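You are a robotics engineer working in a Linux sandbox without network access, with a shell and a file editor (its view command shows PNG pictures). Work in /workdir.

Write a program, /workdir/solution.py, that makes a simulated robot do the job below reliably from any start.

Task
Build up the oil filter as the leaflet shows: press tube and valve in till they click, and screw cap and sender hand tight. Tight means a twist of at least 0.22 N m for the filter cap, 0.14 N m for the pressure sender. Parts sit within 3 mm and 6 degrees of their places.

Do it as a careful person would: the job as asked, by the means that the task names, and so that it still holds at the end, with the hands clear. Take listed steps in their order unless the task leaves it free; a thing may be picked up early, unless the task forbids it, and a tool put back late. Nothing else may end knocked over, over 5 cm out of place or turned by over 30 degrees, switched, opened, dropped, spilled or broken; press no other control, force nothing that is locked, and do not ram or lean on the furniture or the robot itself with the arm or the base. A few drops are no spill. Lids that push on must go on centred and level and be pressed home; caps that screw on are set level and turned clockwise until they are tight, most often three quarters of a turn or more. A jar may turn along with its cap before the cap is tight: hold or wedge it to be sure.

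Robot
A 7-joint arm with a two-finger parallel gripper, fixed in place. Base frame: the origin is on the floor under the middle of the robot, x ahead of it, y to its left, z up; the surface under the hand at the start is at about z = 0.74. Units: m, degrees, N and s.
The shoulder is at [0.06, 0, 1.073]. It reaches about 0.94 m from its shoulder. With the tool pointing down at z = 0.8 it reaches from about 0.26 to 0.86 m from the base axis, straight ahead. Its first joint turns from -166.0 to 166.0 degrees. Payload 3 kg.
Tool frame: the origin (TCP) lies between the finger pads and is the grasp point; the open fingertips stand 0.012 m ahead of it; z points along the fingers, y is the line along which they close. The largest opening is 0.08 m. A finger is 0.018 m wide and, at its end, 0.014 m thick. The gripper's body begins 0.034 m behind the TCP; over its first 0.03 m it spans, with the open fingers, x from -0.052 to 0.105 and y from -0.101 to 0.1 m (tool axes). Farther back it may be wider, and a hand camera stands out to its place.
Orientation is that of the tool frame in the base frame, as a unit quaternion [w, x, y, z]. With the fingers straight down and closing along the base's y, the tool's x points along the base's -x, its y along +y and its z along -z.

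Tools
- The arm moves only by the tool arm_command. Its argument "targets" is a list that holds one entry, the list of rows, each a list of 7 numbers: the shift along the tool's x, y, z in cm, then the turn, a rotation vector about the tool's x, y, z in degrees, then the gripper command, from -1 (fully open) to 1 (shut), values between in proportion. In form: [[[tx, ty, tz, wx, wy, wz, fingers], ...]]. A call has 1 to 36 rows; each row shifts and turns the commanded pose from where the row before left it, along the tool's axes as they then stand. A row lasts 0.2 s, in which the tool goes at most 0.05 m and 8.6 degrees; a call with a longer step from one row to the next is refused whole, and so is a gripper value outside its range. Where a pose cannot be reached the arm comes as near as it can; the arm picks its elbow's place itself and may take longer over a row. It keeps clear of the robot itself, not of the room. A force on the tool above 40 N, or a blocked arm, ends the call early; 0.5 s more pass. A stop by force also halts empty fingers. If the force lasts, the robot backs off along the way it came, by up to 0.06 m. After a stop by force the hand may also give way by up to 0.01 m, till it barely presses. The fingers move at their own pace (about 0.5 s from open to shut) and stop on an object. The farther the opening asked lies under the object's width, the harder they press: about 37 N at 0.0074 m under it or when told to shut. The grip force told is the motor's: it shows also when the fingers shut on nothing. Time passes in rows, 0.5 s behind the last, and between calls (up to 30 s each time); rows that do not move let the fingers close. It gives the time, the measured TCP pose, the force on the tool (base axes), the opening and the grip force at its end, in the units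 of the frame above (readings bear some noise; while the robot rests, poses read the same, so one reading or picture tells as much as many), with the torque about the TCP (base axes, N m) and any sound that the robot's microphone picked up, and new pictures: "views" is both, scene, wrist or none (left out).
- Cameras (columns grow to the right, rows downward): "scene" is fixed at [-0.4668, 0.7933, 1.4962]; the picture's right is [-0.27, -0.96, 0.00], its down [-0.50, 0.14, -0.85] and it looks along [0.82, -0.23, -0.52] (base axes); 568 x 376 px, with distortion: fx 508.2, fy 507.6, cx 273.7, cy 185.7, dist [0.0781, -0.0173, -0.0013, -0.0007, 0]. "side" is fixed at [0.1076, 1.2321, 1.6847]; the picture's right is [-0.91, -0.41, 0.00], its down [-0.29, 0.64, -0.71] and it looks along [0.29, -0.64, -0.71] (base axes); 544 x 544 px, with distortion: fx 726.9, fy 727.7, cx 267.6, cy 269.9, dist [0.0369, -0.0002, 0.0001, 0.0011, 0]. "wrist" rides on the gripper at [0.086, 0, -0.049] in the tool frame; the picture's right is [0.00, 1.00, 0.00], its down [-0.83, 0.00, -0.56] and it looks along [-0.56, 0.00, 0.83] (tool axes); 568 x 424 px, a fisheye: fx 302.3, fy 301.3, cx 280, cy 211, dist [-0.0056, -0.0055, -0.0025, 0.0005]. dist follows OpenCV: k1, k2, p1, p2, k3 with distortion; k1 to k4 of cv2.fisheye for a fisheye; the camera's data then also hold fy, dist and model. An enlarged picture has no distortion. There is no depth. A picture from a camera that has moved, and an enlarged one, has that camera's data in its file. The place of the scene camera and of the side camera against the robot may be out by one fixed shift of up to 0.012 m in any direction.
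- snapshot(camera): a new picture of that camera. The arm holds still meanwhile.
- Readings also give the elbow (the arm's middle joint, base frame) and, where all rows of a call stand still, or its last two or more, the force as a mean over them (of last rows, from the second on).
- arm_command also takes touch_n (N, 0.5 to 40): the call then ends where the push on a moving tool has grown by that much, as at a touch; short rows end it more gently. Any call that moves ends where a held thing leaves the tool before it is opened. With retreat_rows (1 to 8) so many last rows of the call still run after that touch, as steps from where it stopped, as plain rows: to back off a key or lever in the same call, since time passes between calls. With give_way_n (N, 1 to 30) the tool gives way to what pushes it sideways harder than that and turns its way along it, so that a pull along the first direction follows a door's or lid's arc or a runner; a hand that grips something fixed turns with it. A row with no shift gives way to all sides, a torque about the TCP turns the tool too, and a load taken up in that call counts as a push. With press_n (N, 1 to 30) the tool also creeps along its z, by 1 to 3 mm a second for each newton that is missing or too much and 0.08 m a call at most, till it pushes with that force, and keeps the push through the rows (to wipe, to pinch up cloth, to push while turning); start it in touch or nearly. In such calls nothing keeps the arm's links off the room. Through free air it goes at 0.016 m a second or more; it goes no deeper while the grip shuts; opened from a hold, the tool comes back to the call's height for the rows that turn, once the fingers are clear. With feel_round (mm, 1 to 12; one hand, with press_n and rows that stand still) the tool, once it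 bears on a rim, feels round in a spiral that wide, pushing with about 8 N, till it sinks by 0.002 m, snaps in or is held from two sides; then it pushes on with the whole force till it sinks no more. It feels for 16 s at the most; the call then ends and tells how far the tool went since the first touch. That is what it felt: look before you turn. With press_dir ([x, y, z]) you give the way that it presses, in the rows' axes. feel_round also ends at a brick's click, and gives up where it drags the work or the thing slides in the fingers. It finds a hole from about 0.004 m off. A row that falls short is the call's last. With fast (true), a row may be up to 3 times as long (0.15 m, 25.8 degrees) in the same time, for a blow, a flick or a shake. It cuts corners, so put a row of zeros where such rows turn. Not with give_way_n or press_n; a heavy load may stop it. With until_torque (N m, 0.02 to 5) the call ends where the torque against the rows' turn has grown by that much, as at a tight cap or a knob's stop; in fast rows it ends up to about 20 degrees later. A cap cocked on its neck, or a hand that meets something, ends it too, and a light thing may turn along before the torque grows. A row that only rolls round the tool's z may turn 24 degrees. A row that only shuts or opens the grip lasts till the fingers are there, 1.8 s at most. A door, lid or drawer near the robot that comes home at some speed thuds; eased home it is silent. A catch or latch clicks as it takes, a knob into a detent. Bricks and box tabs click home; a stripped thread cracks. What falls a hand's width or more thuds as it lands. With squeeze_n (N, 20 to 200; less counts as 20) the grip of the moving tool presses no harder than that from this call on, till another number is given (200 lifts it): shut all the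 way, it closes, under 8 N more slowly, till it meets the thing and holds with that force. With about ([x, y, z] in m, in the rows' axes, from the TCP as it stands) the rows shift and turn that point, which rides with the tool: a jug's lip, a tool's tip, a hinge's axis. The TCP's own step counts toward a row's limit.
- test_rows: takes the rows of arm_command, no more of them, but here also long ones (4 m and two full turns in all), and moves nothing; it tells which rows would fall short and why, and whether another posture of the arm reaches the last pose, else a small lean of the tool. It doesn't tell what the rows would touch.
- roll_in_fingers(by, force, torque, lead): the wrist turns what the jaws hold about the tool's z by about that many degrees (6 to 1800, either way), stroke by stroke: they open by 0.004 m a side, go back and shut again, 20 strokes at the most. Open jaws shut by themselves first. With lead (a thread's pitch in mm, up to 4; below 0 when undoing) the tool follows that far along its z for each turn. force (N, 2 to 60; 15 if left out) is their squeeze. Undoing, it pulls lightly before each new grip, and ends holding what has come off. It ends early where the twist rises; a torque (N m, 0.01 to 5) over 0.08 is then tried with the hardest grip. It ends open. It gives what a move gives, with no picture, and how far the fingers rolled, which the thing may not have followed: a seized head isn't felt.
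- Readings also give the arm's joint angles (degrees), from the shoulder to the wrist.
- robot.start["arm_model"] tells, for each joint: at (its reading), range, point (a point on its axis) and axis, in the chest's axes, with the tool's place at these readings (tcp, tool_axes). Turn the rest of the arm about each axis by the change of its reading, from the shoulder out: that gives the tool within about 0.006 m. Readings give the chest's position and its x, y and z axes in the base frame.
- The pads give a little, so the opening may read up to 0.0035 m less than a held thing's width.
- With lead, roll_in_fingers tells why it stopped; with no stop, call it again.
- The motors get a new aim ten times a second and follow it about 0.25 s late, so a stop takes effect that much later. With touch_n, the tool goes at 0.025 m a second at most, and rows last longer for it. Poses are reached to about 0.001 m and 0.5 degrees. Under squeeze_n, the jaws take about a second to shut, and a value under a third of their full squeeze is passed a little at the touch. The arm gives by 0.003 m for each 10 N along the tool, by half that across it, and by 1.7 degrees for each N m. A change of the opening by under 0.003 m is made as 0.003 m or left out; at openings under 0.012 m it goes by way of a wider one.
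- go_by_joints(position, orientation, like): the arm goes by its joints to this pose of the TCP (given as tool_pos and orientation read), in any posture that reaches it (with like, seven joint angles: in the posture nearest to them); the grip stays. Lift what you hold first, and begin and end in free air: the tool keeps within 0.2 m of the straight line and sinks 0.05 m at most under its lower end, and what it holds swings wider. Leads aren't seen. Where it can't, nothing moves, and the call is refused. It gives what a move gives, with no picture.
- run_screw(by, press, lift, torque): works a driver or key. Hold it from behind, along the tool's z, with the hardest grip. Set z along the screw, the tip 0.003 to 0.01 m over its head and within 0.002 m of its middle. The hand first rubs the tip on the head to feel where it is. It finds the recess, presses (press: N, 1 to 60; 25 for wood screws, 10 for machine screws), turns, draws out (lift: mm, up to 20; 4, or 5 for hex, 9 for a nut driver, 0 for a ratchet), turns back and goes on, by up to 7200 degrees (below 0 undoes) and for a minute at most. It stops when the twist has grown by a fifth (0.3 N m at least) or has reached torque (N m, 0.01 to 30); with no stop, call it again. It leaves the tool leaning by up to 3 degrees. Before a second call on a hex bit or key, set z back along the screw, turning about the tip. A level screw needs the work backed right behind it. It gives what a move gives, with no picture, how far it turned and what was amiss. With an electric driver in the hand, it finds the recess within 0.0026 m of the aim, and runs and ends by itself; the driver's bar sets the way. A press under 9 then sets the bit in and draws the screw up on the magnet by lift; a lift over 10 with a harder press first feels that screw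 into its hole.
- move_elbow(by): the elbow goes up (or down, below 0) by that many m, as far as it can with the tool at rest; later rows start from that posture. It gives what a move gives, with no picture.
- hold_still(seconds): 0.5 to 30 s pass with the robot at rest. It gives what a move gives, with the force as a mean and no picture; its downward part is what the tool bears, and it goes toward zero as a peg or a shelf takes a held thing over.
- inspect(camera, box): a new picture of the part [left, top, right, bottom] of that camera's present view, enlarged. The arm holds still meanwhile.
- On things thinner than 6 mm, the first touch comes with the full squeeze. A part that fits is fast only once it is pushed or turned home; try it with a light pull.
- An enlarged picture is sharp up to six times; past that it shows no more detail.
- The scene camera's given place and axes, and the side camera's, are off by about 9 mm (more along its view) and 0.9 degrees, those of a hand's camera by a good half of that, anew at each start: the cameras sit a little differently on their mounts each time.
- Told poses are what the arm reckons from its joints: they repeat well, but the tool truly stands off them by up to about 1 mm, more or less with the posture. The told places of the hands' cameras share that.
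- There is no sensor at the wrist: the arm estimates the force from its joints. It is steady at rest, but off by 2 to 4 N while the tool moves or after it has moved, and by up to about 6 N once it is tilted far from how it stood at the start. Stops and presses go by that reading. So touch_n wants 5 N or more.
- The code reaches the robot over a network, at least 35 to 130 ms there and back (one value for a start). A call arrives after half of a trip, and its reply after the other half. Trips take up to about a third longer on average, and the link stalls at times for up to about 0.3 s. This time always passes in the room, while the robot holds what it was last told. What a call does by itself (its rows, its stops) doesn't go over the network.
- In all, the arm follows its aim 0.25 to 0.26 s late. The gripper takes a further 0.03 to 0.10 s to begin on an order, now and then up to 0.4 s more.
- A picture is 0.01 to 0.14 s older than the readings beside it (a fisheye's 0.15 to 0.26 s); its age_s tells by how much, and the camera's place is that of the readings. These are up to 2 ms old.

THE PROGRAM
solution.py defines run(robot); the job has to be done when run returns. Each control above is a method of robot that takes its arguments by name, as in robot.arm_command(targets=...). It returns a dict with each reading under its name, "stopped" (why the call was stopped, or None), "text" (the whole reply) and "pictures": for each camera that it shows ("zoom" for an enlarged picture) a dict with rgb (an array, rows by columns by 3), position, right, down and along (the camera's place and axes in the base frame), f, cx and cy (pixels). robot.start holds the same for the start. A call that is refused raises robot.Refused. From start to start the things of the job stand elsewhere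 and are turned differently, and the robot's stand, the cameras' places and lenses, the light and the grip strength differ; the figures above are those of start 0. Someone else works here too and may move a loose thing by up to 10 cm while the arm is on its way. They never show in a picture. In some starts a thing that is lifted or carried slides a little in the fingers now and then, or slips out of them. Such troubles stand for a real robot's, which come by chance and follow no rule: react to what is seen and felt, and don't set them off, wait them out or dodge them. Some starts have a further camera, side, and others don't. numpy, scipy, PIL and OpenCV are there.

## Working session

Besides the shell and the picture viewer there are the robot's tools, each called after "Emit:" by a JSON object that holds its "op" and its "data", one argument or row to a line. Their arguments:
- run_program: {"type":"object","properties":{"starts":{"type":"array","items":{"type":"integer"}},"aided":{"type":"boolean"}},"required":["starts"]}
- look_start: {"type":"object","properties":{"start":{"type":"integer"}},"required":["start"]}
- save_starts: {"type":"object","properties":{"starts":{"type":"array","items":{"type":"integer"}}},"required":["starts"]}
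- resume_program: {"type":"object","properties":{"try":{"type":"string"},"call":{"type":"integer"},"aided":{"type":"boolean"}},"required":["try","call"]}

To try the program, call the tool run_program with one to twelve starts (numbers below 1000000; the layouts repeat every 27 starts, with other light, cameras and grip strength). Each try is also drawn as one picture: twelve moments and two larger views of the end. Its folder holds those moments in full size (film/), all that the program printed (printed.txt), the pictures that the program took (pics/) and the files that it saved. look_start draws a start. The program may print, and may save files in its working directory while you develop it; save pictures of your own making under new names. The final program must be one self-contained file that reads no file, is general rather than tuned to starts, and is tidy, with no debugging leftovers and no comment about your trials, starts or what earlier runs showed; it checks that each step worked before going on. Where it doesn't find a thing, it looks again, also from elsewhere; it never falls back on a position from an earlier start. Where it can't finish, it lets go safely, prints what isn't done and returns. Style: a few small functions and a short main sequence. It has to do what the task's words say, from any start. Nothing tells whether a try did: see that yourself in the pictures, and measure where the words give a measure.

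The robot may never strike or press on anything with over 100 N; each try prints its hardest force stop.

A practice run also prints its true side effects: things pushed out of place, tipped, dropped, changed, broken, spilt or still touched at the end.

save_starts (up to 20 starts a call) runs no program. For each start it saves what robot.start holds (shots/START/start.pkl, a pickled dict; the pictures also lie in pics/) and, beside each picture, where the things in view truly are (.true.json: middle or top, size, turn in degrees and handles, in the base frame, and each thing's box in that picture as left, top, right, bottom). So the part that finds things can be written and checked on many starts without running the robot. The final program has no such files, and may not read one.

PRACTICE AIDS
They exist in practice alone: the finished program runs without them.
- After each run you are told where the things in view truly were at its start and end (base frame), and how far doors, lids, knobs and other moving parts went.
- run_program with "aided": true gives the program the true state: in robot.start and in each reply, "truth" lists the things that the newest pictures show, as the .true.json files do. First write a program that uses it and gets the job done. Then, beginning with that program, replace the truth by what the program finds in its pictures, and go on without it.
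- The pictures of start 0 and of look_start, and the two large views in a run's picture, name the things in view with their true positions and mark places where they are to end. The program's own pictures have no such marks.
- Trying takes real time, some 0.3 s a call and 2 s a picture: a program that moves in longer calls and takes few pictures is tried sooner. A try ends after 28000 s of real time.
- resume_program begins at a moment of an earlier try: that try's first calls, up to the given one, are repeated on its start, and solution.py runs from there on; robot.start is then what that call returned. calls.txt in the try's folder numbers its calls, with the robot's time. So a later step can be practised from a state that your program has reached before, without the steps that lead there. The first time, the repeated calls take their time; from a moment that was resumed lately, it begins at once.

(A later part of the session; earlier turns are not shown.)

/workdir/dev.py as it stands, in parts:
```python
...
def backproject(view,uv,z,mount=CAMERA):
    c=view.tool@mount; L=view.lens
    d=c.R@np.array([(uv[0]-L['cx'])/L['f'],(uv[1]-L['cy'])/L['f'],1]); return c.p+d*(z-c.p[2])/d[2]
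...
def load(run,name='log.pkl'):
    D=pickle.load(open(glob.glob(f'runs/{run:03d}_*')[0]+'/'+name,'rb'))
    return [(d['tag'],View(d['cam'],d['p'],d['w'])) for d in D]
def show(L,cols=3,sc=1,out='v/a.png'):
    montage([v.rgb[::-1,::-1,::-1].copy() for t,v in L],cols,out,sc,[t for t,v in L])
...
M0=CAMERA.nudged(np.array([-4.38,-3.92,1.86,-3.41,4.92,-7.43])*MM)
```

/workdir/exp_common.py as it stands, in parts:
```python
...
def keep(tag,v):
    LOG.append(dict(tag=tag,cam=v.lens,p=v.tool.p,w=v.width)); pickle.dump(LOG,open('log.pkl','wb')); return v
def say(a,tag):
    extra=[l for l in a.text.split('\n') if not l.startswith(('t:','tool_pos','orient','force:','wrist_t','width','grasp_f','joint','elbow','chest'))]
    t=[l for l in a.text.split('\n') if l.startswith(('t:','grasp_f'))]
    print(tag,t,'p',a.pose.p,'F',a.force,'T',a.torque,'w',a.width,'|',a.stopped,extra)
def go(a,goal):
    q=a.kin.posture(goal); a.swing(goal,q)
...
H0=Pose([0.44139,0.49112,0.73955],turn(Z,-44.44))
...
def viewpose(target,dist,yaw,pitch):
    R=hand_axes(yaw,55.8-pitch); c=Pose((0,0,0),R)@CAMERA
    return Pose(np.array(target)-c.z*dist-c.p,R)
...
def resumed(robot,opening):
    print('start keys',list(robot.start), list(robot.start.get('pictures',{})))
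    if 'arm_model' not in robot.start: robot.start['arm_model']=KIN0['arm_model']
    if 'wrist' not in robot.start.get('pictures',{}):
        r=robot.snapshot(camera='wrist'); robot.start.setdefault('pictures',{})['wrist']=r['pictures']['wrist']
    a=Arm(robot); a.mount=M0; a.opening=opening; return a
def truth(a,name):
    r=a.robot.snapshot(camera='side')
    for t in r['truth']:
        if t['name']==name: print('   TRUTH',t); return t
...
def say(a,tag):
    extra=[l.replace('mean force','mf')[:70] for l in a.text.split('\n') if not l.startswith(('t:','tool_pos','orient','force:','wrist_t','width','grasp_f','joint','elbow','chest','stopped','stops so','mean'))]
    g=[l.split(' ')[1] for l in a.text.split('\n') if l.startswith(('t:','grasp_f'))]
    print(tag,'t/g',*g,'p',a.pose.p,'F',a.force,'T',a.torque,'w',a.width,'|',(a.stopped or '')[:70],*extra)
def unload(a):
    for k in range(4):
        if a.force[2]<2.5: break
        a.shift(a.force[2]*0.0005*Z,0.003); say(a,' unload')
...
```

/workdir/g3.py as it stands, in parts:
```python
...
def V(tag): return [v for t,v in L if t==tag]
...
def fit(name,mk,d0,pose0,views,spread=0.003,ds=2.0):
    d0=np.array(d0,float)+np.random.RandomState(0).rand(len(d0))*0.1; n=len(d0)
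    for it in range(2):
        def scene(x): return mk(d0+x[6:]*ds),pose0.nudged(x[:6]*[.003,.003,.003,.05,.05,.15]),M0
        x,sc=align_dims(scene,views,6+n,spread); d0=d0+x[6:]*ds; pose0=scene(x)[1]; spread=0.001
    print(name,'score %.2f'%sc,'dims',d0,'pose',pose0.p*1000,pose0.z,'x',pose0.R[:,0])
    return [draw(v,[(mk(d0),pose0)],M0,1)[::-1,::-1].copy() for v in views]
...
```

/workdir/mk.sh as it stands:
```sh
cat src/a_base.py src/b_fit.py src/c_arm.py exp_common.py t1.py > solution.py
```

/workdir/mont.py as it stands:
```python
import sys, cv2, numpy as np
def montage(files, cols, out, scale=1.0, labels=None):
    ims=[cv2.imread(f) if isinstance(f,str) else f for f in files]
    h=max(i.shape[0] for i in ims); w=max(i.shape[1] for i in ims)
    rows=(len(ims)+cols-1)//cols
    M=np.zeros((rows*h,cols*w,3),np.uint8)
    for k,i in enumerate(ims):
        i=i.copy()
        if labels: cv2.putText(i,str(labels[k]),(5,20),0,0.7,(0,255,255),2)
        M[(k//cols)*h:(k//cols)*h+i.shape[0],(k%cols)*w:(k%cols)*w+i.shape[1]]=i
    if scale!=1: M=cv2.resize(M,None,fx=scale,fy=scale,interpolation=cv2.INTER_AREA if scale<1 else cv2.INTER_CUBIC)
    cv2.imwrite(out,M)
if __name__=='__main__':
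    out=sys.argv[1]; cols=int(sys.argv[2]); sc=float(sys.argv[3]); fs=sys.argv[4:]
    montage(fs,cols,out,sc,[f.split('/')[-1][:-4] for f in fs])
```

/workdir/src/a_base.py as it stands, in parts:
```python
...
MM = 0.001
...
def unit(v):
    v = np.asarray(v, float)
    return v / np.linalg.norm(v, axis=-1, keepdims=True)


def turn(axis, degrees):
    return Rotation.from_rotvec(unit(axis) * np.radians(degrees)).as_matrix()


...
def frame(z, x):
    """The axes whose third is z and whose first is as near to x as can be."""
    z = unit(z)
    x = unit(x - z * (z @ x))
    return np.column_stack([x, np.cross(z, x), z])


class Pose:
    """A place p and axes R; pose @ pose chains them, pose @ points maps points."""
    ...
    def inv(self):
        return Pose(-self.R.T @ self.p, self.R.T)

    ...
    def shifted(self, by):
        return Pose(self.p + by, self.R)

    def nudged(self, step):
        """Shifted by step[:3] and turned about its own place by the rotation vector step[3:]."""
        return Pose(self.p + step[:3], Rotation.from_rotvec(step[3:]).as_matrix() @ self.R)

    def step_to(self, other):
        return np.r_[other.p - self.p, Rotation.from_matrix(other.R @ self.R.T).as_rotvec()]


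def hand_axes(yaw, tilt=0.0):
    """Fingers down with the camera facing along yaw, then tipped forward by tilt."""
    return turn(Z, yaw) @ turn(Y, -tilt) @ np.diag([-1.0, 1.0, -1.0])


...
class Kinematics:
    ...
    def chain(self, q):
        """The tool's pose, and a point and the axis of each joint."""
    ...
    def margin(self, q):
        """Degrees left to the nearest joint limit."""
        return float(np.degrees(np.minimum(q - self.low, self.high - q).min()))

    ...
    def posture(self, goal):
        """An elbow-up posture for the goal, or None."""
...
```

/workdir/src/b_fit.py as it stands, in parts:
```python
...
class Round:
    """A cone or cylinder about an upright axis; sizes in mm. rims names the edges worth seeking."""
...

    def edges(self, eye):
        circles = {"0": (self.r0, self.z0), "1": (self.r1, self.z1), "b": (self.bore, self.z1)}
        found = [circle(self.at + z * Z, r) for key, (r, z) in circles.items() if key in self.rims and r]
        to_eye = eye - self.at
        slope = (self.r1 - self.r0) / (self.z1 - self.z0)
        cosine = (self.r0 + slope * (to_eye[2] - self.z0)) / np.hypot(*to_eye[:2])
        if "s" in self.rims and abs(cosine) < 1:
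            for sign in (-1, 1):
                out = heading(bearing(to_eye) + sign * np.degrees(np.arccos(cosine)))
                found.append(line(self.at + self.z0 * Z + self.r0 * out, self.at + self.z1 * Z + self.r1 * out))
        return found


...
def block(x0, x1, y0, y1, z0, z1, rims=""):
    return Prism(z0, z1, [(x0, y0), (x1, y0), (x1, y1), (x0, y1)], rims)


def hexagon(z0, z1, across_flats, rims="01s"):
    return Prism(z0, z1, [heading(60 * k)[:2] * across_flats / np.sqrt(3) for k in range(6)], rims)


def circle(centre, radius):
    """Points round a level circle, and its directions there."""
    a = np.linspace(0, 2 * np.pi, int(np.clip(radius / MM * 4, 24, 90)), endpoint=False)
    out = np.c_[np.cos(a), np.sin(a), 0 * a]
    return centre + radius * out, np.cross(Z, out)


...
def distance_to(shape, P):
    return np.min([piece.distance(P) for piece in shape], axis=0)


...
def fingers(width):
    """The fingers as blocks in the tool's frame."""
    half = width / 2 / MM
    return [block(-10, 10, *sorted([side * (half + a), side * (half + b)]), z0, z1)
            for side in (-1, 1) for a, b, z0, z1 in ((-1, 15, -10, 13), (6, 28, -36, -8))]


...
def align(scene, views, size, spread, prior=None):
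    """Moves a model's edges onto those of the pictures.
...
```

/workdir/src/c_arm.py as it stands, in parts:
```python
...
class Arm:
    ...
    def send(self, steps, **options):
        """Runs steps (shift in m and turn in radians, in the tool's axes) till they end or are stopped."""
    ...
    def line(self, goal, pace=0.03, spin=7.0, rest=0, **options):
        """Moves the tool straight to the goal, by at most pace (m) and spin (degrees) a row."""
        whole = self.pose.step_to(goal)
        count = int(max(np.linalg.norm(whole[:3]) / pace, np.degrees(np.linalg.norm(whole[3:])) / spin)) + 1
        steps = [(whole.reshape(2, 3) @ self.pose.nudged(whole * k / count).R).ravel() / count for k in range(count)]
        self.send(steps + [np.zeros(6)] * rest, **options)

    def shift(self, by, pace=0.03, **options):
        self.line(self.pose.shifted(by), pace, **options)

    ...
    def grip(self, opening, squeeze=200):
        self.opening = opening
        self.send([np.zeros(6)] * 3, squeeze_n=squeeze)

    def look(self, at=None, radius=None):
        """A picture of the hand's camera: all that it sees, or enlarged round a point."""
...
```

```bash
cd /workdir && cat g1.py; cat > g3b.py <<'EOF'
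exec(open('g3.py').read().split("out=[]")[0])
out=[]
vl=lambda d:[Round(0,d[0],d[1],rims='0s'),Round(d[0],d[2],d[3],rims='01'),Round(d[2],d[4],10,rims=''),Round(d[4],21.5,d[5],rims='01')]
out+=fit('valve',vl,[9,4,11,11,19,10.8],Pose([0.365,0.3925,0.7396]),V('valve'),0.0003,0.5)
bd=lambda d:[block(d[0],d[1],d[2],d[3],0,16,'01s'),block(d[4],d[5],d[6],d[7],16,24,'01s'),block(d[4],d[5],-d[7],-d[6],16,24,'01s'),Round(15.9,16.01,d[8],at=(d[9],d[10]),rims='1'),Round(15.9,16.01,d[11],at=(d[12],d[13]),rims='1')]
B=Pose([0.565,0.363,0.7396],turn(Z,47))
v=V('board')[0]
for u,w in ((194,176),(219,109),(141,128),(246,78),(316,329),(147,367)): print((B.inv@backproject(v,(567-u/.7,567-w/.7),0.7556,M0))*1000)
for u,w in ((186,333),(196,331),(168,225),(267,315)): print((B.inv@backproject(v,(567-u/.7,567-w/.7),0.7636,M0))*1000)
out+=fit('board',bd,[-39,119,-45,45,-30,30,16,21,5.5,58,0,5,99,-25],B,V('board'),0.002,2)
tb=lambda d:[Round(10,d[0],d[1],rims='s'),Round(d[0],d[2],d[3],rims='0s'),Round(d[2],74,d[3],d[4],bore=d[5],rims='01b')]
out+=fit('tube',tb,[61,8.8,73,9,8,5],Pose([0.615,0.452,0.7456]),V('board'),0.0005,0.5)
montage(out,4,'v/a.png',0.75)
EOF
python g3b.py
```

```text
exec(open('dev.py').read())
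D=pickle.load(open('runs/005_start0/geo.pkl','rb'))
V=[View(d['cam'],d['p'],d['w']) for d in D if d['tag']=='housing']
V=[V[i] for i in (0,1,2,3,4,5,7,8)]
c=backproject(V[0],(518/1.5,373/1.5),0.776); b=backproject(V[0],(212/1.5,375/1.5),0.776); print(c*1000,b*1000,np.linalg.norm(b-c))
d0=np.array([-59,120,55,36,40,51,28,25.5,82,36,15.5,5.5,36,7.])
def build(d):
    return [block(d[0],d[1],-d[2],d[2],0,6,'1'),Round(6,d[3],d[4],rims='1',bore=20.),Round(d[3],d[5],d[6],bore=d[7],rims='1b'),Round(6,d[9],d[10],at=(d[8],0),bore=d[11],rims='1b'),Round(20,d[12],21,bore=d[13],rims='b')]
p0=Pose([*c[:2],0.74],turn(Z,bearing(b-c)))
def scene(x):
    return build(d0+x[10:]*3),p0.nudged(np.r_[x[:3]*0.01,0,0,x[3]*0.1]),CAMERA.nudged(np.r_[x[4:7]*0.005,x[7:10]*0.01])
t=time.time(); x,s=align_dims(scene,V,24,0.003); print(x,s,time.time()-t); print(d0+x[10:]*3)
sh,po,mo=scene(x); print(po.p*1000,bearing(po.R[:,0]),CAMERA.step_to(mo)*1000)
pickle.dump((po.p,po.R,mo.p,mo.R),open('cal0.pkl','wb'))
montage([draw(v,[(sh,po)],mo,1.5) for v in (V[0],V[1],V[2],V[6])],2,'v/a.png')
{'filter element': {(0.046, 0.046, 0.062)}, 'sealing ring': {(0.064, 0.064, 0.004)}, 'centre tube': {(0.018, 0.018, 0.074)}, 'bypass valve': {(0.022, 0.022, 0.022)}, 'filter cap': {(0.067, 0.067, 0.093)}, 'pressure sender': {(0.028, 0.024, 0.049)}, 'parts board': {(0.09, 0.158, 0.024)}}
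valve score 0.69 dims [10.95  3.52 10.95 10.28 19.85 10.68] pose [364.33 392.6  739.61] [-0.01 -0.03  1.  ] x [ 1.   -0.01  0.01]
[57.6   0.32 16.  ]
[ 97.74 -23.17  16.  ]
[94.65 25.53 16.  ]
[115.88 -44.4   16.  ]
[-38.45 -44.73  16.  ]
[-39.04  43.48  16.  ]
[-27.38  20.93  24.  ]
[-27.44  15.87  24.  ]
[29.34 19.96 24.  ]
[-27.06 -20.65  24.  ]
board score 0.83 dims [-39.33 117.63 -44.75  44.61 -26.83  30.08  16.14  21.66   5.34  58.02  -0.08   4.69  97.9  -23.96] pose [565.26 363.21 739.4 ] [0. 0. 1.] x [ 0.67  0.74 -0.  ]
tube score 0.93 dims [61.65  8.9  73.91  9.08  9.12  4.13] pose [613.57 451.8  743.83] [ 0. -0.  1.] x [ 1. -0. -0.]
```

View /workdir/v/a.png

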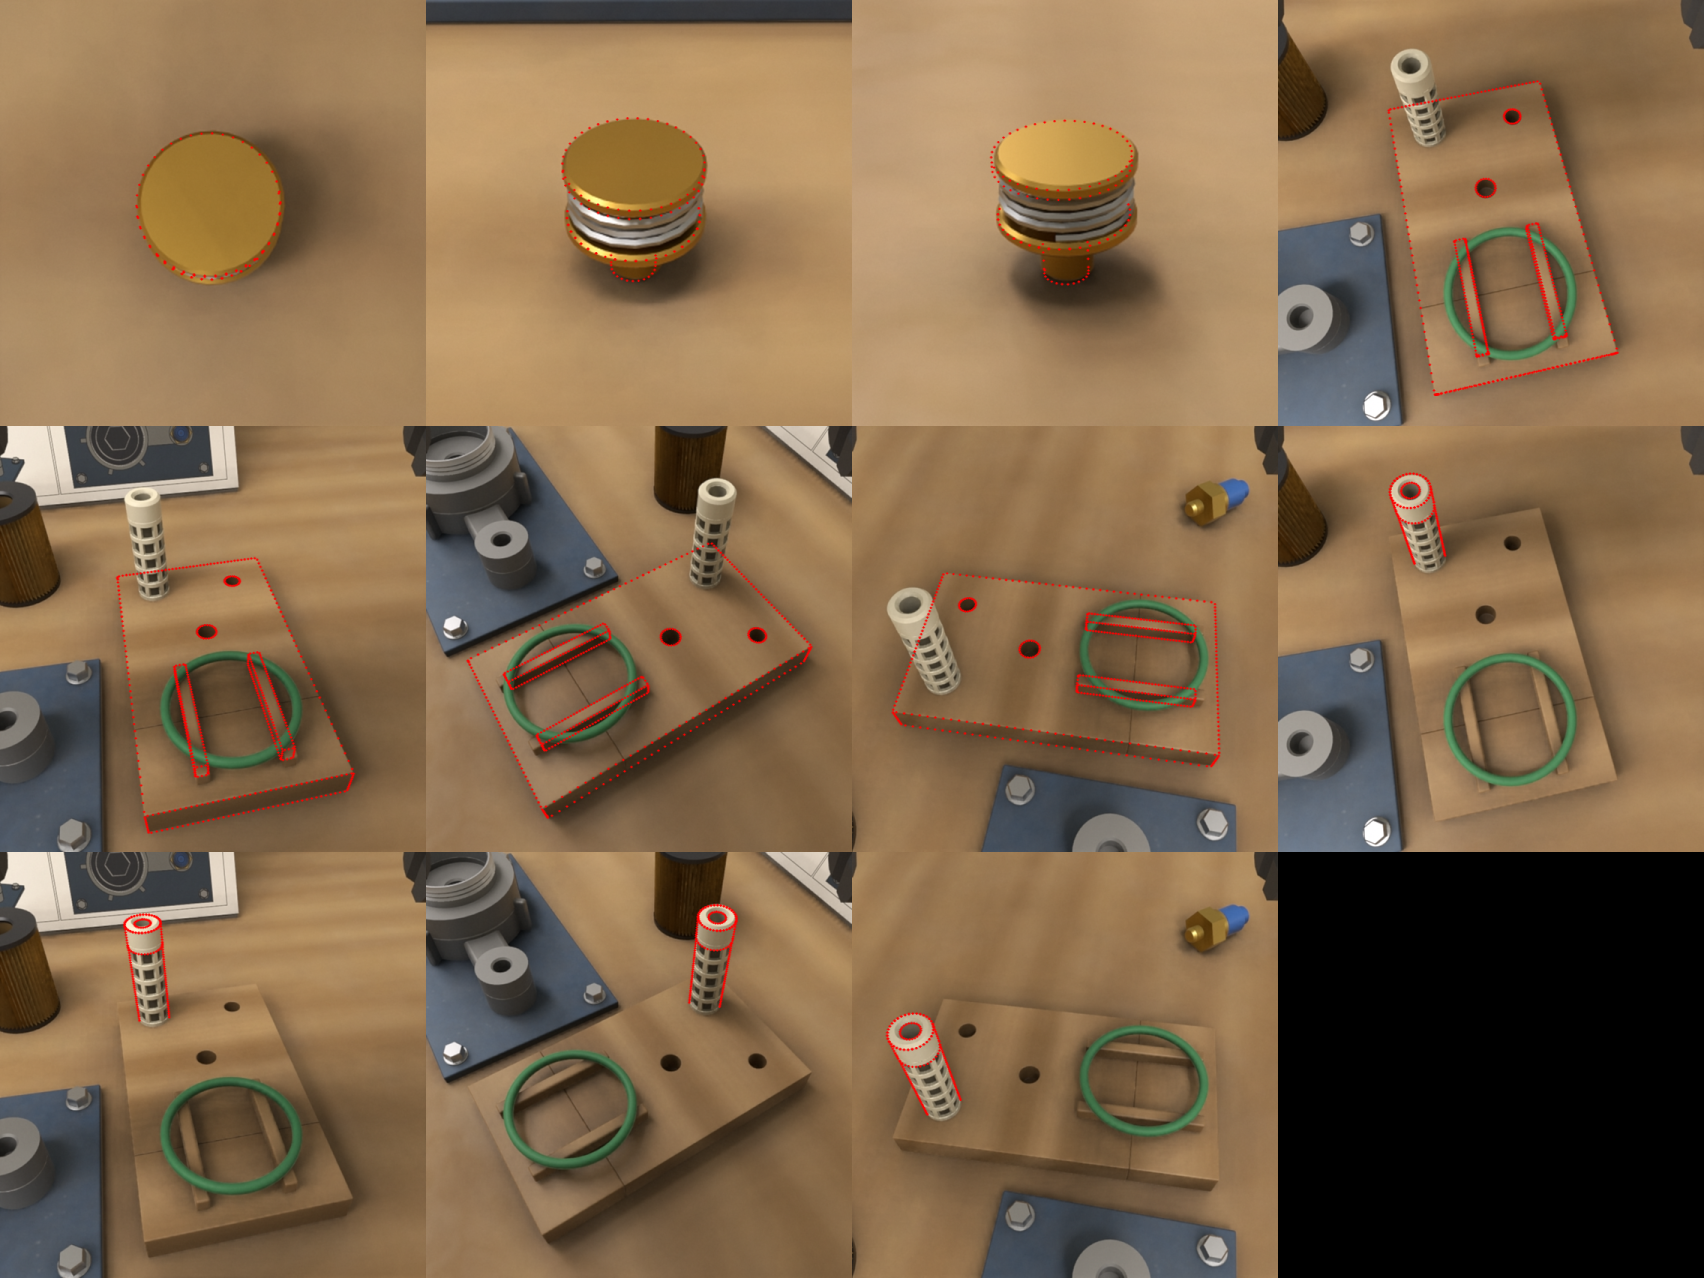

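```bash
cd /workdir && cat > src/d_parts.py <<'EOF'


# ---------------------------------------------------------------- the things of the job (mm)

def lattice(low, high, step):
    return np.stack(np.meshgrid(*[np.arange(a, b, step) for a, b in zip(low, high)], indexing="ij"), -1)


def skin(shape, step=0.004):
    """Points on the shape's surface."""
    outline = np.vstack([piece.outline() for piece in shape])
    P = lattice(outline.min(0) - step / 2, outline.max(0) + step, step).reshape(-1, 3)
    P = P[np.abs(distance_to(shape, P)) < 0.6 * step]
    for _ in range(2):
        slope = np.column_stack([distance_to(shape, P + e) - distance_to(shape, P - e) for e in np.eye(3) * 1e-4])
        P = P - unit(slope + 1e-12) * distance_to(shape, P)[:, None]
    return np.vstack([P, outline])


HOUSING = [block(-61.5, 115, -54.6, 54.6, 0, 6, "1"), Round(6, 40, 38, bore=25, rims="1"),
           Round(40, 52.3, 27.3, bore=25, rims="1b"), Round(6, 34, 25, bore=6.6, rims="b"),
           Round(6, 33.7, 15, bore=5.2, at=(80, 0), rims="1b"), block(36, 68, -9, 9, 6, 27)]
BOARD = [block(-40, 118, -45, 45, 0, 16, "01s"), block(-30, 30, 16.2, 21.6, 16, 24, "1"),
         block(-30, 30, -21.6, -16.2, 16, 24, "1"), Round(15.9, 16.01, 5.3, at=(58, 0), rims="1"),
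         Round(15.9, 16.01, 4.7, at=(98, -24), rims="1")]
TUBE = [Round(0, 10, 5.5, rims="0s"), Round(10, 60, 8.9, rims="s"), Round(60, 72.5, 9, bore=4.5, rims="0s"),
        Round(72.5, 74, 9, 7.7, bore=4.5, rims="")]
ELEMENT = [Round(0, 3, 22.8, bore=10, rims="0"), Round(3, 59, 22.4, bore=10, rims="s"),
           Round(59, 62, 22.8, bore=10.5, rims="01s")]
VALVE = [Round(0, 9, 4.2, rims="s"), Round(9, 11, 11, rims="0"), Round(11, 19, 10, rims=""),
         Round(19, 21.2, 10.9, rims="01")]
CAP = [Round(0, 8.5, 33.2, bore=28, rims="01s"), Round(8.5, 66, 32.3, bore=28, rims="s"),
       Round(66, 72, 32.3, 30.5, rims=""), Round(72, 77, 30.5, 25.8, rims="1"), hexagon(77, 93, 27)]
SENDER = [Round(0, 9.2, 4.4, rims="s"), hexagon(9.2, 20.2, 24), Round(20.2, 25.2, 10.3, rims="1s"),
          Round(25.2, 42, 9.45, rims="s"), Round(42, 49, 6.45, rims="1s")]
RING = [Round(0, 4, 32, bore=28, rims="")]

HAND = [block(-19, 19, -101, 101, -45, -34), block(-24, 24, -101, 101, -60, -45), block(-32, 32, -101, 101, -105, -60),
        block(-52, -19, -15, 15, -82, -45), block(74, 114, -14, 14, -82, -41), block(30, 55, -8, 8, -105, -75),
        block(55, 80, -8, 8, -92, -60), block(-27, 27, -88, 0, -140, -108), Round(-270, -105, 48)]
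EOF
python - <<'EOF'
import re
s=open('/workdir/src/b_fit.py').read()
s=s.replace('''    def edges(self, eye):
        circles =''','''    def outline(self):
        return np.vstack([circle(self.at + z * Z, r)[0] for r, z in ((self.r0, self.z0), (self.r1, self.z1))])

    def edges(self, eye):
        circles =''')
s=s.replace('''    def edges(self, eye):
        found = []
        for a, b in zip''','''    def outline(self):
        return np.vstack([self.corners + self.z0 * Z, self.corners + self.z1 * Z])

    def edges(self, eye):
        found = []
        for a, b in zip''')
s=s.replace('''    return [block(-10, 10, *sorted([side * (half + a), side * (half + b)]), z0, z1)
            for side in (-1, 1) for a, b, z0, z1 in ((-1, 15, -10, 13), (6, 28, -36, -8))]''','''    return [block(-9, 9, *sorted([side * (half + a), side * (half + b)]), z0, z1)
            for side in (-1, 1) for a, b, z0, z1 in ((0, 14, -8, 12), (3, 20, -17, -8), (8, 28, -36, -17))]''')
open('/workdir/src/b_fit.py','w').write(s)
EOF
cat > k3.py <<'EOF'
exec(open('dev.py').read()); exec(open('src/d_parts.py').read())
KIN0=eval([l for l in open('exp_common.py') if l.startswith('KIN0')][0][5:]); kin=Kinematics(KIN0)
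t=time.time(); SK={n:skin(s) for n,s in dict(h=HOUSING,b=BOARD,t=TUBE,e=ELEMENT,v=VALVE,c=CAP,s=SENDER,r=RING).items()}; print(time.time()-t,{n:len(v) for n,v in SK.items()})
def low(shape,pose): return (pose@np.vstack([p.outline() for p in shape]))[:,2].min()-0.7396
def clear(pose,w,cloud):
    sh=HAND+fingers(w); return min(distance_to(sh,pose.inv@cloud).min(),low(sh,pose))
def armlow(q):
    _,p,_=kin.chain(q); return p[5][2]-0.07-0.7396
B=Pose([0.56526,0.36321,0.7396],turn(Z,47.8))
ax=unit([-0.08,-1,-0.01]); C=Pose([0.36912,0.72117,0.7733],frame(ax,Z))
asm=np.vstack([H0@SK['h'],B@SK['b'],H0.shifted(0.036*Z)@SK['e'],H0.shifted(0.091*Z)@SK['v']])
CS=H0.shifted(0.046*Z)
print('cap')
for h,tau,off in ((65,45,0),(55,60,5),(45,75,7),(45,90,6),(45,-75,7),(45,-90,6),(65,-45,0),(55,-60,5)):
    G=Pose(h*MM*Z,hand_axes(0,tau)); G=G.shifted(-off*MM*X*np.sign(tau))
    spin=0 if tau<0 else 180
    P=C@Pose(R=turn(Z,spin))@G; q=kin.posture(P)
    print(h,tau,'pick z',P.z,'clear %.1f self %.1f'%(clear(P,0.08,asm)*1e3,distance_to(HAND,P.inv@(C@SK['c'])).min()*1e3),None if q is None else (round(kin.margin(q)),np.degrees(q).round()))
    row=[]
    for yaw in range(0,360,30):
        P=Pose(CS.p,turn(Z,yaw))@G; q=kin.posture(P)
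        row.append('%d:%s'%(yaw,'-' if q is None else '%d/%d/%d'%(kin.margin(q),clear(P,0.08,asm)*1e3,armlow(q)*1e3)))
    print('    ',*row)
asm=np.vstack([asm,CS@SK['c']])
ax=unit([-0.02,-0.99,-0.11]); S=Pose([0.63541,0.26357,0.75382],frame(ax,Z)); SS=Pose(H0@np.array([0.08,0,0.026]))
print('sender')
for h,tau,off in ((38,45,3),(38,35,3),(35,90,4),(35,-90,4),(35,-75,5),(35,-65,5),(35,-55,5)):
    G=Pose(h*MM*Z,hand_axes(0,tau)); G=G.shifted(-off*MM*X*np.sign(tau))
    spin=0 if tau<0 else 180
    P=S@Pose(R=turn(Z,spin))@G; q=kin.posture(P)
    print(h,tau,'pick z',P.z,'clear %.1f body %.1f'%(clear(P,0.03,asm)*1e3,low(HAND,P)*1e3),None if q is None else (round(kin.margin(q)),np.degrees(q).round()))
    row=[]
    for yaw in range(0,360,30):
        P=Pose(SS.p,turn(Z,yaw))@G; q=kin.posture(P)
        row.append('%d:%s'%(yaw,'-' if q is None else '%d/%d/%d'%(kin.margin(q),clear(P,0.03,asm)*1e3,armlow(q)*1e3)))
    print('    ',*row)
EOF
python k3.py
```

```text
0.06004834175109863 {'h': 6601, 'b': 4444, 't': 604, 'e': 1754, 'v': 449, 'c': 3556, 's': 594, 'r': 436}
cap
65 45 pick z [ 0.06  0.71 -0.7 ] clear 18.2 self 3.2 (14, array([  41.,   59.,   17.,  100.,  -41.,  -19., -176.]))
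     0:25/17/190 30:10/17/142 60:2/17/125 90:52/17/229 120:60/17/225 150:59/17/230 180:49/17/238 210:38/17/246 240:25/17/249 270:10/17/246 300:8/17/209 330:17/17/199
55 60 pick z [ 0.04  0.51 -0.86] clear 23.2 self 3.4 (29, array([  38.,   56.,   25.,   97.,  -38.,    5., -180.]))
     0:- 30:- 60:- 90:49/16/202 120:62/0/193 150:52/0/191 180:35/16/195 210:- 240:- 270:- 300:2/17/169 330:14/17/153
45 75 pick z [ 0.02  0.27 -0.96] clear 26.3 self 4.1 (24, array([  43.,   56.,   25.,   88.,  -29.,   28., -185.]))
     0:- 30:- 60:- 90:43/-8/156 120:55/-11/147 150:42/-11/140 180:- 210:- 240:- 270:- 300:0/-8/115 330:4/-8/109
45 90 pick z [ 0.    0.01 -1.  ] clear 27.2 self 7.7 (20, array([  51.,   59.,   21.,   74.,  -23.,   50., -189.]))
     0:- 30:- 60:- 90:37/-23/107 120:48/-23/99 150:33/-23/88 180:- 210:- 240:- 270:- 300:- 330:0/-23/63
45 -75 pick z [ 0.02  0.27 -0.96] clear 26.3 self 4.1 (47, array([ 63.,  52.,   3.,  89.,   7.,  25., -27.]))
     0:- 30:- 60:- 90:- 120:33/16/138 150:50/16/143 180:56/16/152 210:- 240:- 270:43/16/156 300:55/16/147 330:42/16/140
45 -90 pick z [ 0.    0.01 -1.  ] clear 27.2 self 7.7 (42, array([ 66.,  57.,   0.,  75.,   0.,  48., -20.]))
     0:- 30:- 60:- 90:- 120:21/13/82 150:42/13/94 180:53/13/104 210:- 240:- 270:43/13/108 300:48/5/99 330:33/5/88
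65 -45 pick z [ 0.06  0.71 -0.7 ] clear -19.7 self 3.2 (15, array([ 34.,  61.,  33., 105.,  -3., -18., -41.]))
     0:49/17/238 30:38/17/246 60:35/17/249 90:44/17/242 120:55/17/234 150:64/17/227 180:55/17/225 210:10/17/142 240:1/17/125 270:54/17/228 300:60/17/225 330:59/17/230
55 -60 pick z [ 0.04  0.51 -0.86] clear 15.5 self 3.4 (35, array([ 51.,  52.,  16., 100.,  14.,   2., -41.]))
     0:35/17/195 30:- 60:- 90:- 120:45/17/193 150:58/17/191 180:55/17/197 210:- 240:- 270:49/17/202 300:62/17/193 330:52/17/191
sender
38 45 pick z [ 0.02  0.78 -0.62] clear -1.5 body 0.5 (53, array([ -3.,  46.,  16., 108.,  70.,  42.,  38.]))
     0:28/-22/132 30:0/-13/83 60:0/1/83 90:55/12/186 120:60/-4/182 150:52/-6/187 180:42/-2/194 210:32/2/201 240:21/-11/202 270:8/-22/198 300:11/-22/159 330:24/-22/145
38 35 pick z [ 0.02  0.88 -0.48] clear -11.0 body -11.0 (50, array([ -6.,  49.,  16., 106.,  75.,  51.,  32.]))
     0:34/-22/158 30:14/-18/117 60:14/-3/118 90:45/15/184 120:62/8/191 150:56/8/199 180:49/15/207 210:39/-2/213 240:23/-16/213 270:9/-22/211 300:14/-20/176 330:25/-20/166
35 90 pick z [ 0.    0.11 -0.99] clear 1.4 body 46.0 (28, array([ 33.,  42., -11., 110.,  28.,  29.,  91.]))
     0:- 30:- 60:- 90:39/-53/77 120:41/-53/68 150:24/-53/57 180:- 210:- 240:- 270:- 300:- 330:0/-53/33
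35 -90 pick z [ 0.    0.11 -0.99] clear 1.4 body 42.5 (58, array([ 18.,  41.,   3., 111.,   9.,  26., -76.]))
     0:- 30:- 60:- 90:- 120:25/-22/57 150:41/-22/68 180:50/-22/77 210:- 240:- 270:50/-7/77 300:41/-11/68 330:24/-10/57
35 -75 pick z [ 0.01  0.36 -0.93] clear 0.9 body 12.0 (56, array([   8.,   41.,   12.,  112.,   32.,   23., -101.]))
     0:- 30:- 60:- 90:- 120:35/-22/110 150:49/-22/116 180:54/-22/126 210:- 240:- 270:54/6/126 300:49/2/116 330:35/1/110
35 -65 pick z [ 0.01  0.52 -0.85] clear -8.9 body -8.9 (56, array([   3.,   43.,   16.,  111.,   48.,   26., -118.]))
     0:- 30:- 60:- 90:- 120:41/-22/140 150:53/-22/143 180:55/-22/152 210:- 240:- 270:55/14/152 300:53/10/143 330:41/10/140
35 -55 pick z [ 0.01  0.66 -0.75] clear -29.2 body -29.2 (55, array([  -0.,   44.,   17.,  110.,   61.,   33., -132.]))
     0:31/13/171 30:- 60:- 90:32/-22/171 120:47/-22/165 150:57/-22/164 180:56/-22/172 210:- 240:- 270:56/13/172 300:57/13/164 330:47/13/165
```

```bash
cd /workdir && tail -n 3 runs/018_start0/calls.txt && sed -i 's#src/c_arm.py#src/c_arm.py src/d_parts.py#' mk.sh && cat > t1.py <<'EOF'
def fit_held(a,shape,guess,view):
    def scene(x): return shape,guess.nudged(x*[.003,.003,.003,.05,.05,.15]),a.mount
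    x,s=align(scene,[view],6,0.003); p=scene(x)[1]
    print('  fit',round(s,2),guess.step_to(p)*[1e3,1e3,1e3,57.3,57.3,57.3]); return p
def run(robot):
    a=resumed(robot,0.008)
    ax=unit([-0.08,-1,-0.01]); C=Pose([0.36912,0.72117,0.7731],frame(ax,Z))
    G=Pose(50*MM*Z+6*MM*X,hand_axes(0,-70))
    P=C@G
    a.shift(0.08*Z); a.grip(0.08)
    go(a,P.shifted(0.2*Z)); a.line(P.shifted(0.07*Z)); keep('pre',a.look(C@(0.05*Z),0.07))
    a.line(P,0.01,touch_n=8); say(a,'at')
    a.grip(0,20); say(a,'grip20'); keep('grip',a.look(C@(0.05*Z),0.07))
    a.grip(0,200); say(a,'grip200')
    a.shift(0.2*Z); say(a,'lift'); truth(a,'filter cap'); Gr=C.inv@P
    v=keep('held',a.look()); v=keep('held',a.look(a.pose.p,0.07))
    h=fit_held(a,CAP,a.pose@G.inv,v)
    T=Pose(H0.p+np.array([0.0003,0,0.044]),turn(Z,300))@G
    go(a,T.shifted(0.13*Z)); say(a,'hover'); truth(a,'filter cap'); v=keep('hover',a.look(a.pose.p,0.07)); h=fit_held(a,CAP,a.pose@G.inv,v); keep('hover',a.look())
    a.line(T.shifted(0.075*Z),0.01); side(a,H0.p+0.11*Z,0.1,'scene')
    a.line(T.shifted(0.02*Z),0.01,touch_n=8); say(a,'down'); 
    a.line(T.shifted(-0.008*Z),0.002,touch_n=7); say(a,'touch'); truth(a,'filter cap'); side(a,H0.p+0.08*Z,0.1,'scene')
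    unload(a)
    a.grip(0.08); say(a,'open'); truth(a,'filter cap')
    a.shift(0.15*Z,0.02); say(a,'up'); truth(a,'filter cap')
    go(a,viewpose(H0.p+0.09*Z,0.25,45,45)); keep('on',a.look(H0.p+0.085*Z,0.075))
EOF
sh mk.sh
```

```text
123 158.6 s arm_command
124 158.6 s inspect
125 158.7 s snapshot
```

Emit:
{"op": "resume_program", "data": {
  "try": "018_start0",
  "call": 125,
  "aided": true
}}

```text
start 0: the program ran to its end; ended at 193 s after 30 calls; force stops 0; side effects: none; picture: runs/019_start0/film.png
truly, at the start (base frame, m): filter element middle [0.585, 0.54, 0.771], turned 90.0 degrees; sealing ring middle [0.565, 0.363, 0.766], turned -43.0 degrees; centre tube middle [0.615, 0.452, 0.783], turned -43.0 degrees; bypass valve middle [0.365, 0.392, 0.751], turned -59.0 degrees; filter cap middle [0.366, 0.674, 0.773], turned -95.0 degrees; pressure sender middle [0.635, 0.239, 0.751], turned -2.0 degrees; slim relay middle [0.159, 0.716, 0.763], turned -45.0 degrees; cube relay middle [0.122, 0.753, 0.763], turned -45.0 degrees; cube relay middle [0.199, 0.756, 0.763], turned -45.0 degrees
truly, at the end (base frame, m): sealing ring middle [0.442, 0.492, 0.782], turned -45.0 degrees; filter cap middle [0.442, 0.491, 0.84], turned -60.0 degrees; pressure sender middle [0.635, 0.239, 0.751], turned -2.0 degrees; parts board middle [0.592, 0.392, 0.752], turned -43.0 degrees; slim relay middle [0.159, 0.716, 0.763], turned -45.0 degrees; cube relay middle [0.199, 0.756, 0.763], turned -45.0 degrees; leaflet middle [0.685, 0.706, 0.873], turned -45.0 degrees; fuse puller middle [0.238, 0.795, 0.765], turned -45.0 degrees
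start keys ['stopped', 'text', 't', 'tool_pos', 'orientation', 'force', 'wrist_torque', 'width', 'grasp_force', 'joint angles', 'elbow', 'chest position', 'chest axes', 'taken', 'truth', 'pictures', 'arm_model'] ['side']
at t/g 170.2 0.1 p [0.3649 0.6724 0.7788] F [ 0.7  0.4 -0.2] T [-0.11 -0.04 -0.09] w 0.0799 | 
grip20 t/g 172.0 17.6 p [0.3649 0.6724 0.7788] F [ 0.5  0.4 -0.2] T [-0.13  0.   -0.1 ] w 0.0667 | 
grip200 t/g 173.2 36.5 p [0.366  0.6721 0.7789] F [ 0.7  1.2 -0.1] T [-0.13 -0.05 -0.04] w 0.0667 | 
lift t/g 175.1 36.4 p [0.3648 0.6708 0.9793] F [ 2.3 -0.2 -1.5] T [ 0.03  0.06 -0.1 ] w 0.0667 | 
   TRUTH {'name': 'filter cap', 'centre': [0.365, 0.673, 0.974], 'size': [0.067, 0.067, 0.093], 'yaw': -163.0, 'tilt': 90, 'foot_top_z': [0.94, 1.007]}
  fit 0.83 [ 0.4739 -1.0231 -0.6219 -0.3671 -0.7783 -0.5225]
hover t/g 179.2 36.4 p [0.4446 0.4856 0.9634] F [ 3.6  1.  -0.6] T [ 0.03 -0.04  0.26] w 0.0667 | 
   TRUTH {'name': 'filter cap', 'centre': [0.442, 0.49, 0.961], 'size': [0.067, 0.067, 0.093], 'yaw': -60.0, 'tilt': 1, 'foot_top_z': [0.914, 1.009]}
  fit 0.85 [-1.1317  0.1631  1.0975 -0.0361  0.8542  0.6789]
down t/g 184.1 35.9 p [0.4448 0.4869 0.8538] F [ 4.4 -0.2  0.4] T [-0.05 -0.07  0.33] w 0.0667 | 
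touch t/g 186.2 35.4 p [0.4447 0.4866 0.8424] F [4.5 0.  0.8] T [ 0.11 -0.09  0.34] w 0.0664 | stopped in row 8: the force on the tool changed by as much as was aske
   TRUTH {'name': 'filter cap', 'centre': [0.442, 0.491, 0.84], 'size': [0.067, 0.067, 0.093], 'yaw': -60.0, 'tilt': 0, 'foot_top_z': [0.794, 0.887]}
open t/g 187.7 0.0 p [0.4447 0.4867 0.8424] F [ 4.7 -0.1  0.8] T [ 0.04 -0.03  0.32] w 0.0799 | 
   TRUTH {'name': 'filter cap', 'centre': [0.442, 0.491, 0.84], 'size': [0.067, 0.067, 0.093], 'yaw': -60.0, 'tilt': 0, 'foot_top_z': [0.794, 0.887]}
up t/g 189.9 0.1 p [0.4451 0.4855 0.992 ] F [3.8 0.7 0.5] T [-0.11 -0.02  0.29] w 0.0799 | 
   TRUTH {'name': 'filter cap', 'centre': [0.442, 0.491, 0.84], 'size': [0.067, 0.067, 0.093], 'yaw': -60.0, 'tilt': 0, 'foot_top_z': [0.794, 0.887]}
```

```bash
cd /workdir && python -c "
exec(open('dev.py').read())
L=load(19); show(L[:12],4,0.7)
"
```

```text
(no output)
```

View /workdir/v/a.png

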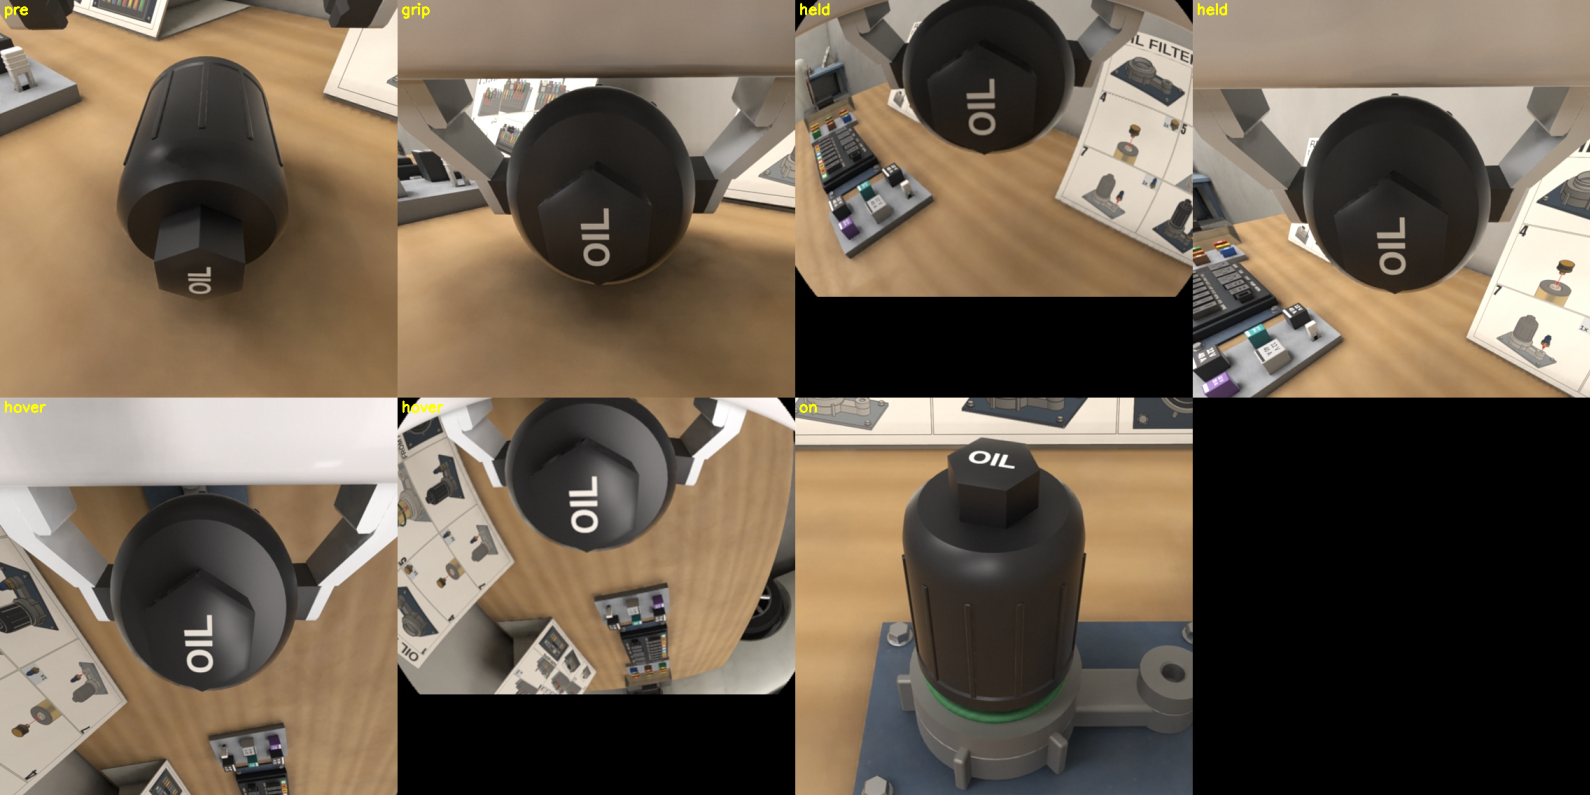

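```bash
cd /workdir && tail -n 2 runs/019_start0/calls.txt && cat > t1.py <<'EOF'
def capz(a):
    r=a.robot.snapshot(camera='side')
    for t in r['truth']:
        if t['name']=='filter cap': return t['centre'],t['yaw'],t['tilt']
def run(robot):
    a=resumed(robot,0.08)
    top=H0.p+np.array([0.0003,0,0.054+0.064])
    P=Pose(top,hand_axes(200))
    go(a,P.shifted(0.1*Z)); print(np.degrees(a.q))
    for stroke in range(4):
        a.line(Pose([*P.p[:2],a.pose.p[2] if stroke else P.p[2]],P.R),0.01,touch_n=10); say(a,'at')
        a.grip(0,20); a.grip(0,200); say(a,'grip')
        for k in range(6):
            a.send([np.r_[0,0,0,0,0,np.radians(15)]]*3+[np.zeros(6)]*2,press_n=6,until_torque=0.3); say(a,'turn'); print('      ',capz(a),'q7',np.degrees(a.q[6]).round())
            if a.stopped: return
        a.grip(0.08); 
        a.send([np.r_[0,0,0,0,0,np.radians(-22.5)]]*12)
EOF
sh mk.sh
```

```text
154 192.6 s go_by_joints
155 192.7 s inspect
```

Emit:
{"op": "resume_program", "data": {
  "try": "019_start0",
  "call": 155,
  "aided": true
}}

```text
start 0: the program ran to its end; ended at 276 s after 70 calls; force stops 0; side effects: filter cap is still touched; picture: runs/020_start0/film.png
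truly, at the start (base frame, m): filter element middle [0.585, 0.54, 0.771], turned 90.0 degrees; sealing ring middle [0.565, 0.363, 0.766], turned -43.0 degrees; centre tube middle [0.615, 0.452, 0.783], turned -43.0 degrees; bypass valve middle [0.365, 0.392, 0.751], turned -59.0 degrees; filter cap middle [0.366, 0.674, 0.773], turned -95.0 degrees; pressure sender middle [0.635, 0.239, 0.751], turned -2.0 degrees; slim relay middle [0.159, 0.716, 0.763], turned -45.0 degrees; cube relay middle [0.122, 0.753, 0.763], turned -45.0 degrees; cube relay middle [0.199, 0.756, 0.763], turned -45.0 degrees
truly, at the end (base frame, m): sealing ring middle [0.442, 0.492, 0.782], turned -45.0 degrees; filter cap middle [0.442, 0.491, 0.836], turned -154.0 degrees; pressure sender middle [0.635, 0.239, 0.751], turned -2.0 degrees; parts board middle [0.592, 0.392, 0.752], turned -43.0 degrees; leaflet middle [0.685, 0.706, 0.873], turned -45.0 degrees; cube relay middle [0.199, 0.756, 0.763], turned -45.0 degrees; slim relay middle [0.159, 0.716, 0.763], turned -45.0 degrees; fuse puller middle [0.238, 0.795, 0.765], turned -45.0 degrees; relay carrier middle [0.18, 0.774, 0.748], turned -45.0 degrees; slim relay middle [0.162, 0.793, 0.763], turned -45.0 degrees; cube relay middle [0.122, 0.753, 0.763], turned -45.0 degrees; cube relay middle [0.202, 0.832, 0.763], turned -45.0 degrees
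9  6.6] T [-0.15  0.3  -0.12] w 0.0659 | 
       ([0.442, 0.491, 0.836], -150.0, 0) q7 23.0
turn t/g 233.0 36.6 p [0.4421 0.4913 0.8508] F [ 3.5 -2.5  5.5] T [-0.08  0.33  0.05] w 0.0659 | 
       ([0.442, 0.491, 0.836], 165.0, 0) q7 65.0
turn t/g 234.6 36.5 p [0.4421 0.4912 0.8503] F [-0.4 -2.6  6.9] T [-0.36  0.2  -0.18] w 0.0659 | 
       ([0.442, 0.491, 0.835], 120.0, 0) q7 106.0
at t/g 240.1 0.0 p [0.4409 0.4916 0.8489] F [-0.1  2.3  5.3] T [-0.06  0.06 -0.16] w 0.0799 | 
grip t/g 243.0 36.3 p [0.4412 0.4912 0.8489] F [0.4 2.2 3.9] T [-0.1   0.12 -0.16] w 0.0664 | 
turn t/g 244.6 36.6 p [0.4412 0.4917 0.8485] F [-0.4  1.2  5.2] T [0.   0.21 0.  ] w 0.0664 | 
       ([0.442, 0.491, 0.836], -140.0, 0) q7 -97.0
turn t/g 246.2 36.5 p [0.4416 0.492  0.848 ] F [1.8 4.9 5.1] T [-0.02  0.2  -0.14] w 0.0664 | 
       ([0.442, 0.491, 0.836], 175.0, 0) q7 -56.0
turn t/g 247.8 37.4 p [0.442  0.492  0.8477] F [2.  4.4 6.7] T [-0.13  0.02 -0.09] w 0.0664 | 
       ([0.442, 0.491, 0.836], 130.0, 0) q7 -15.0
turn t/g 249.4 37.1 p [0.4423 0.4918 0.8473] F [2.4 4.8 6.9] T [-0.14  0.18 -0.05] w 0.0664 | 
       ([0.442, 0.491, 0.835], 85.0, 0) q7 26.0
turn t/g 251.0 36.8 p [0.4423 0.4913 0.8469] F [-1.   1.6  5.1] T [-0.06 -0.35 -0.19] w 0.0664 | 
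       ([0.442, 0.491, 0.835], 40.0, 0) q7 68.0
turn t/g 253.4 36.5 p [0.442  0.4909 0.8467] F [1.5 1.3 6.3] T [-0.28  0.13 -0.14] w 0.0664 | 
       ([0.442, 0.491, 0.834], -5.0, 0) q7 108.0
at t/g 259.0 0.1 p [0.4417 0.4916 0.8488] F [3.9 4.3 5.3] T [-0.2   0.36 -0.07] w 0.0794 | 
grip t/g 261.9 36.8 p [0.4413 0.4913 0.8488] F [0.8 2.3 6.4] T [-0.33  0.32 -0.1 ] w 0.0664 | 
turn t/g 263.4 37.3 p [0.4413 0.4916 0.8484] F [1.9 5.5 5.9] T [ 0.08  0.19 -0.13] w 0.0664 | 
       ([0.442, 0.491, 0.836], -161.0, 0) q7 -94.0
turn t/g 265.0 37.0 p [0.4416 0.4918 0.8478] F [0.8 7.3 6. ] T [ 0.11 -0.01 -0.13] w 0.0664 | 
       ([0.442, 0.491, 0.836], 154.0, 0) q7 -53.0
turn t/g 266.6 36.6 p [0.4419 0.4917 0.8474] F [4.3 6.2 3.5] T [-0.09  0.11 -0.13] w 0.0664 | 
       ([0.442, 0.491, 0.835], 109.0, 0) q7 -12.0
turn t/g 268.2 36.9 p [0.442  0.4915 0.8473] F [2.3 5.2 6.5] T [-0.04  0.09 -0.17] w 0.0664 | 
       ([0.442, 0.491, 0.835], 64.0, 0) q7 29.0
turn t/g 269.9 36.6 p [0.442  0.4913 0.8469] F [3.5 5.4 7.2] T [-0.25  0.03 -0.03] w 0.0664 | 
       ([0.442, 0.491, 0.835], 19.0, 0) q7 70.0
turn t/g 271.5 37.6 p [0.4418 0.4911 0.8466] F [2.4 4.  5.9] T [ 0.11  0.09 -0.05] w 0.0664 | 
       ([0.442, 0.491, 0.834], -26.0, 0) q7 111.0
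```

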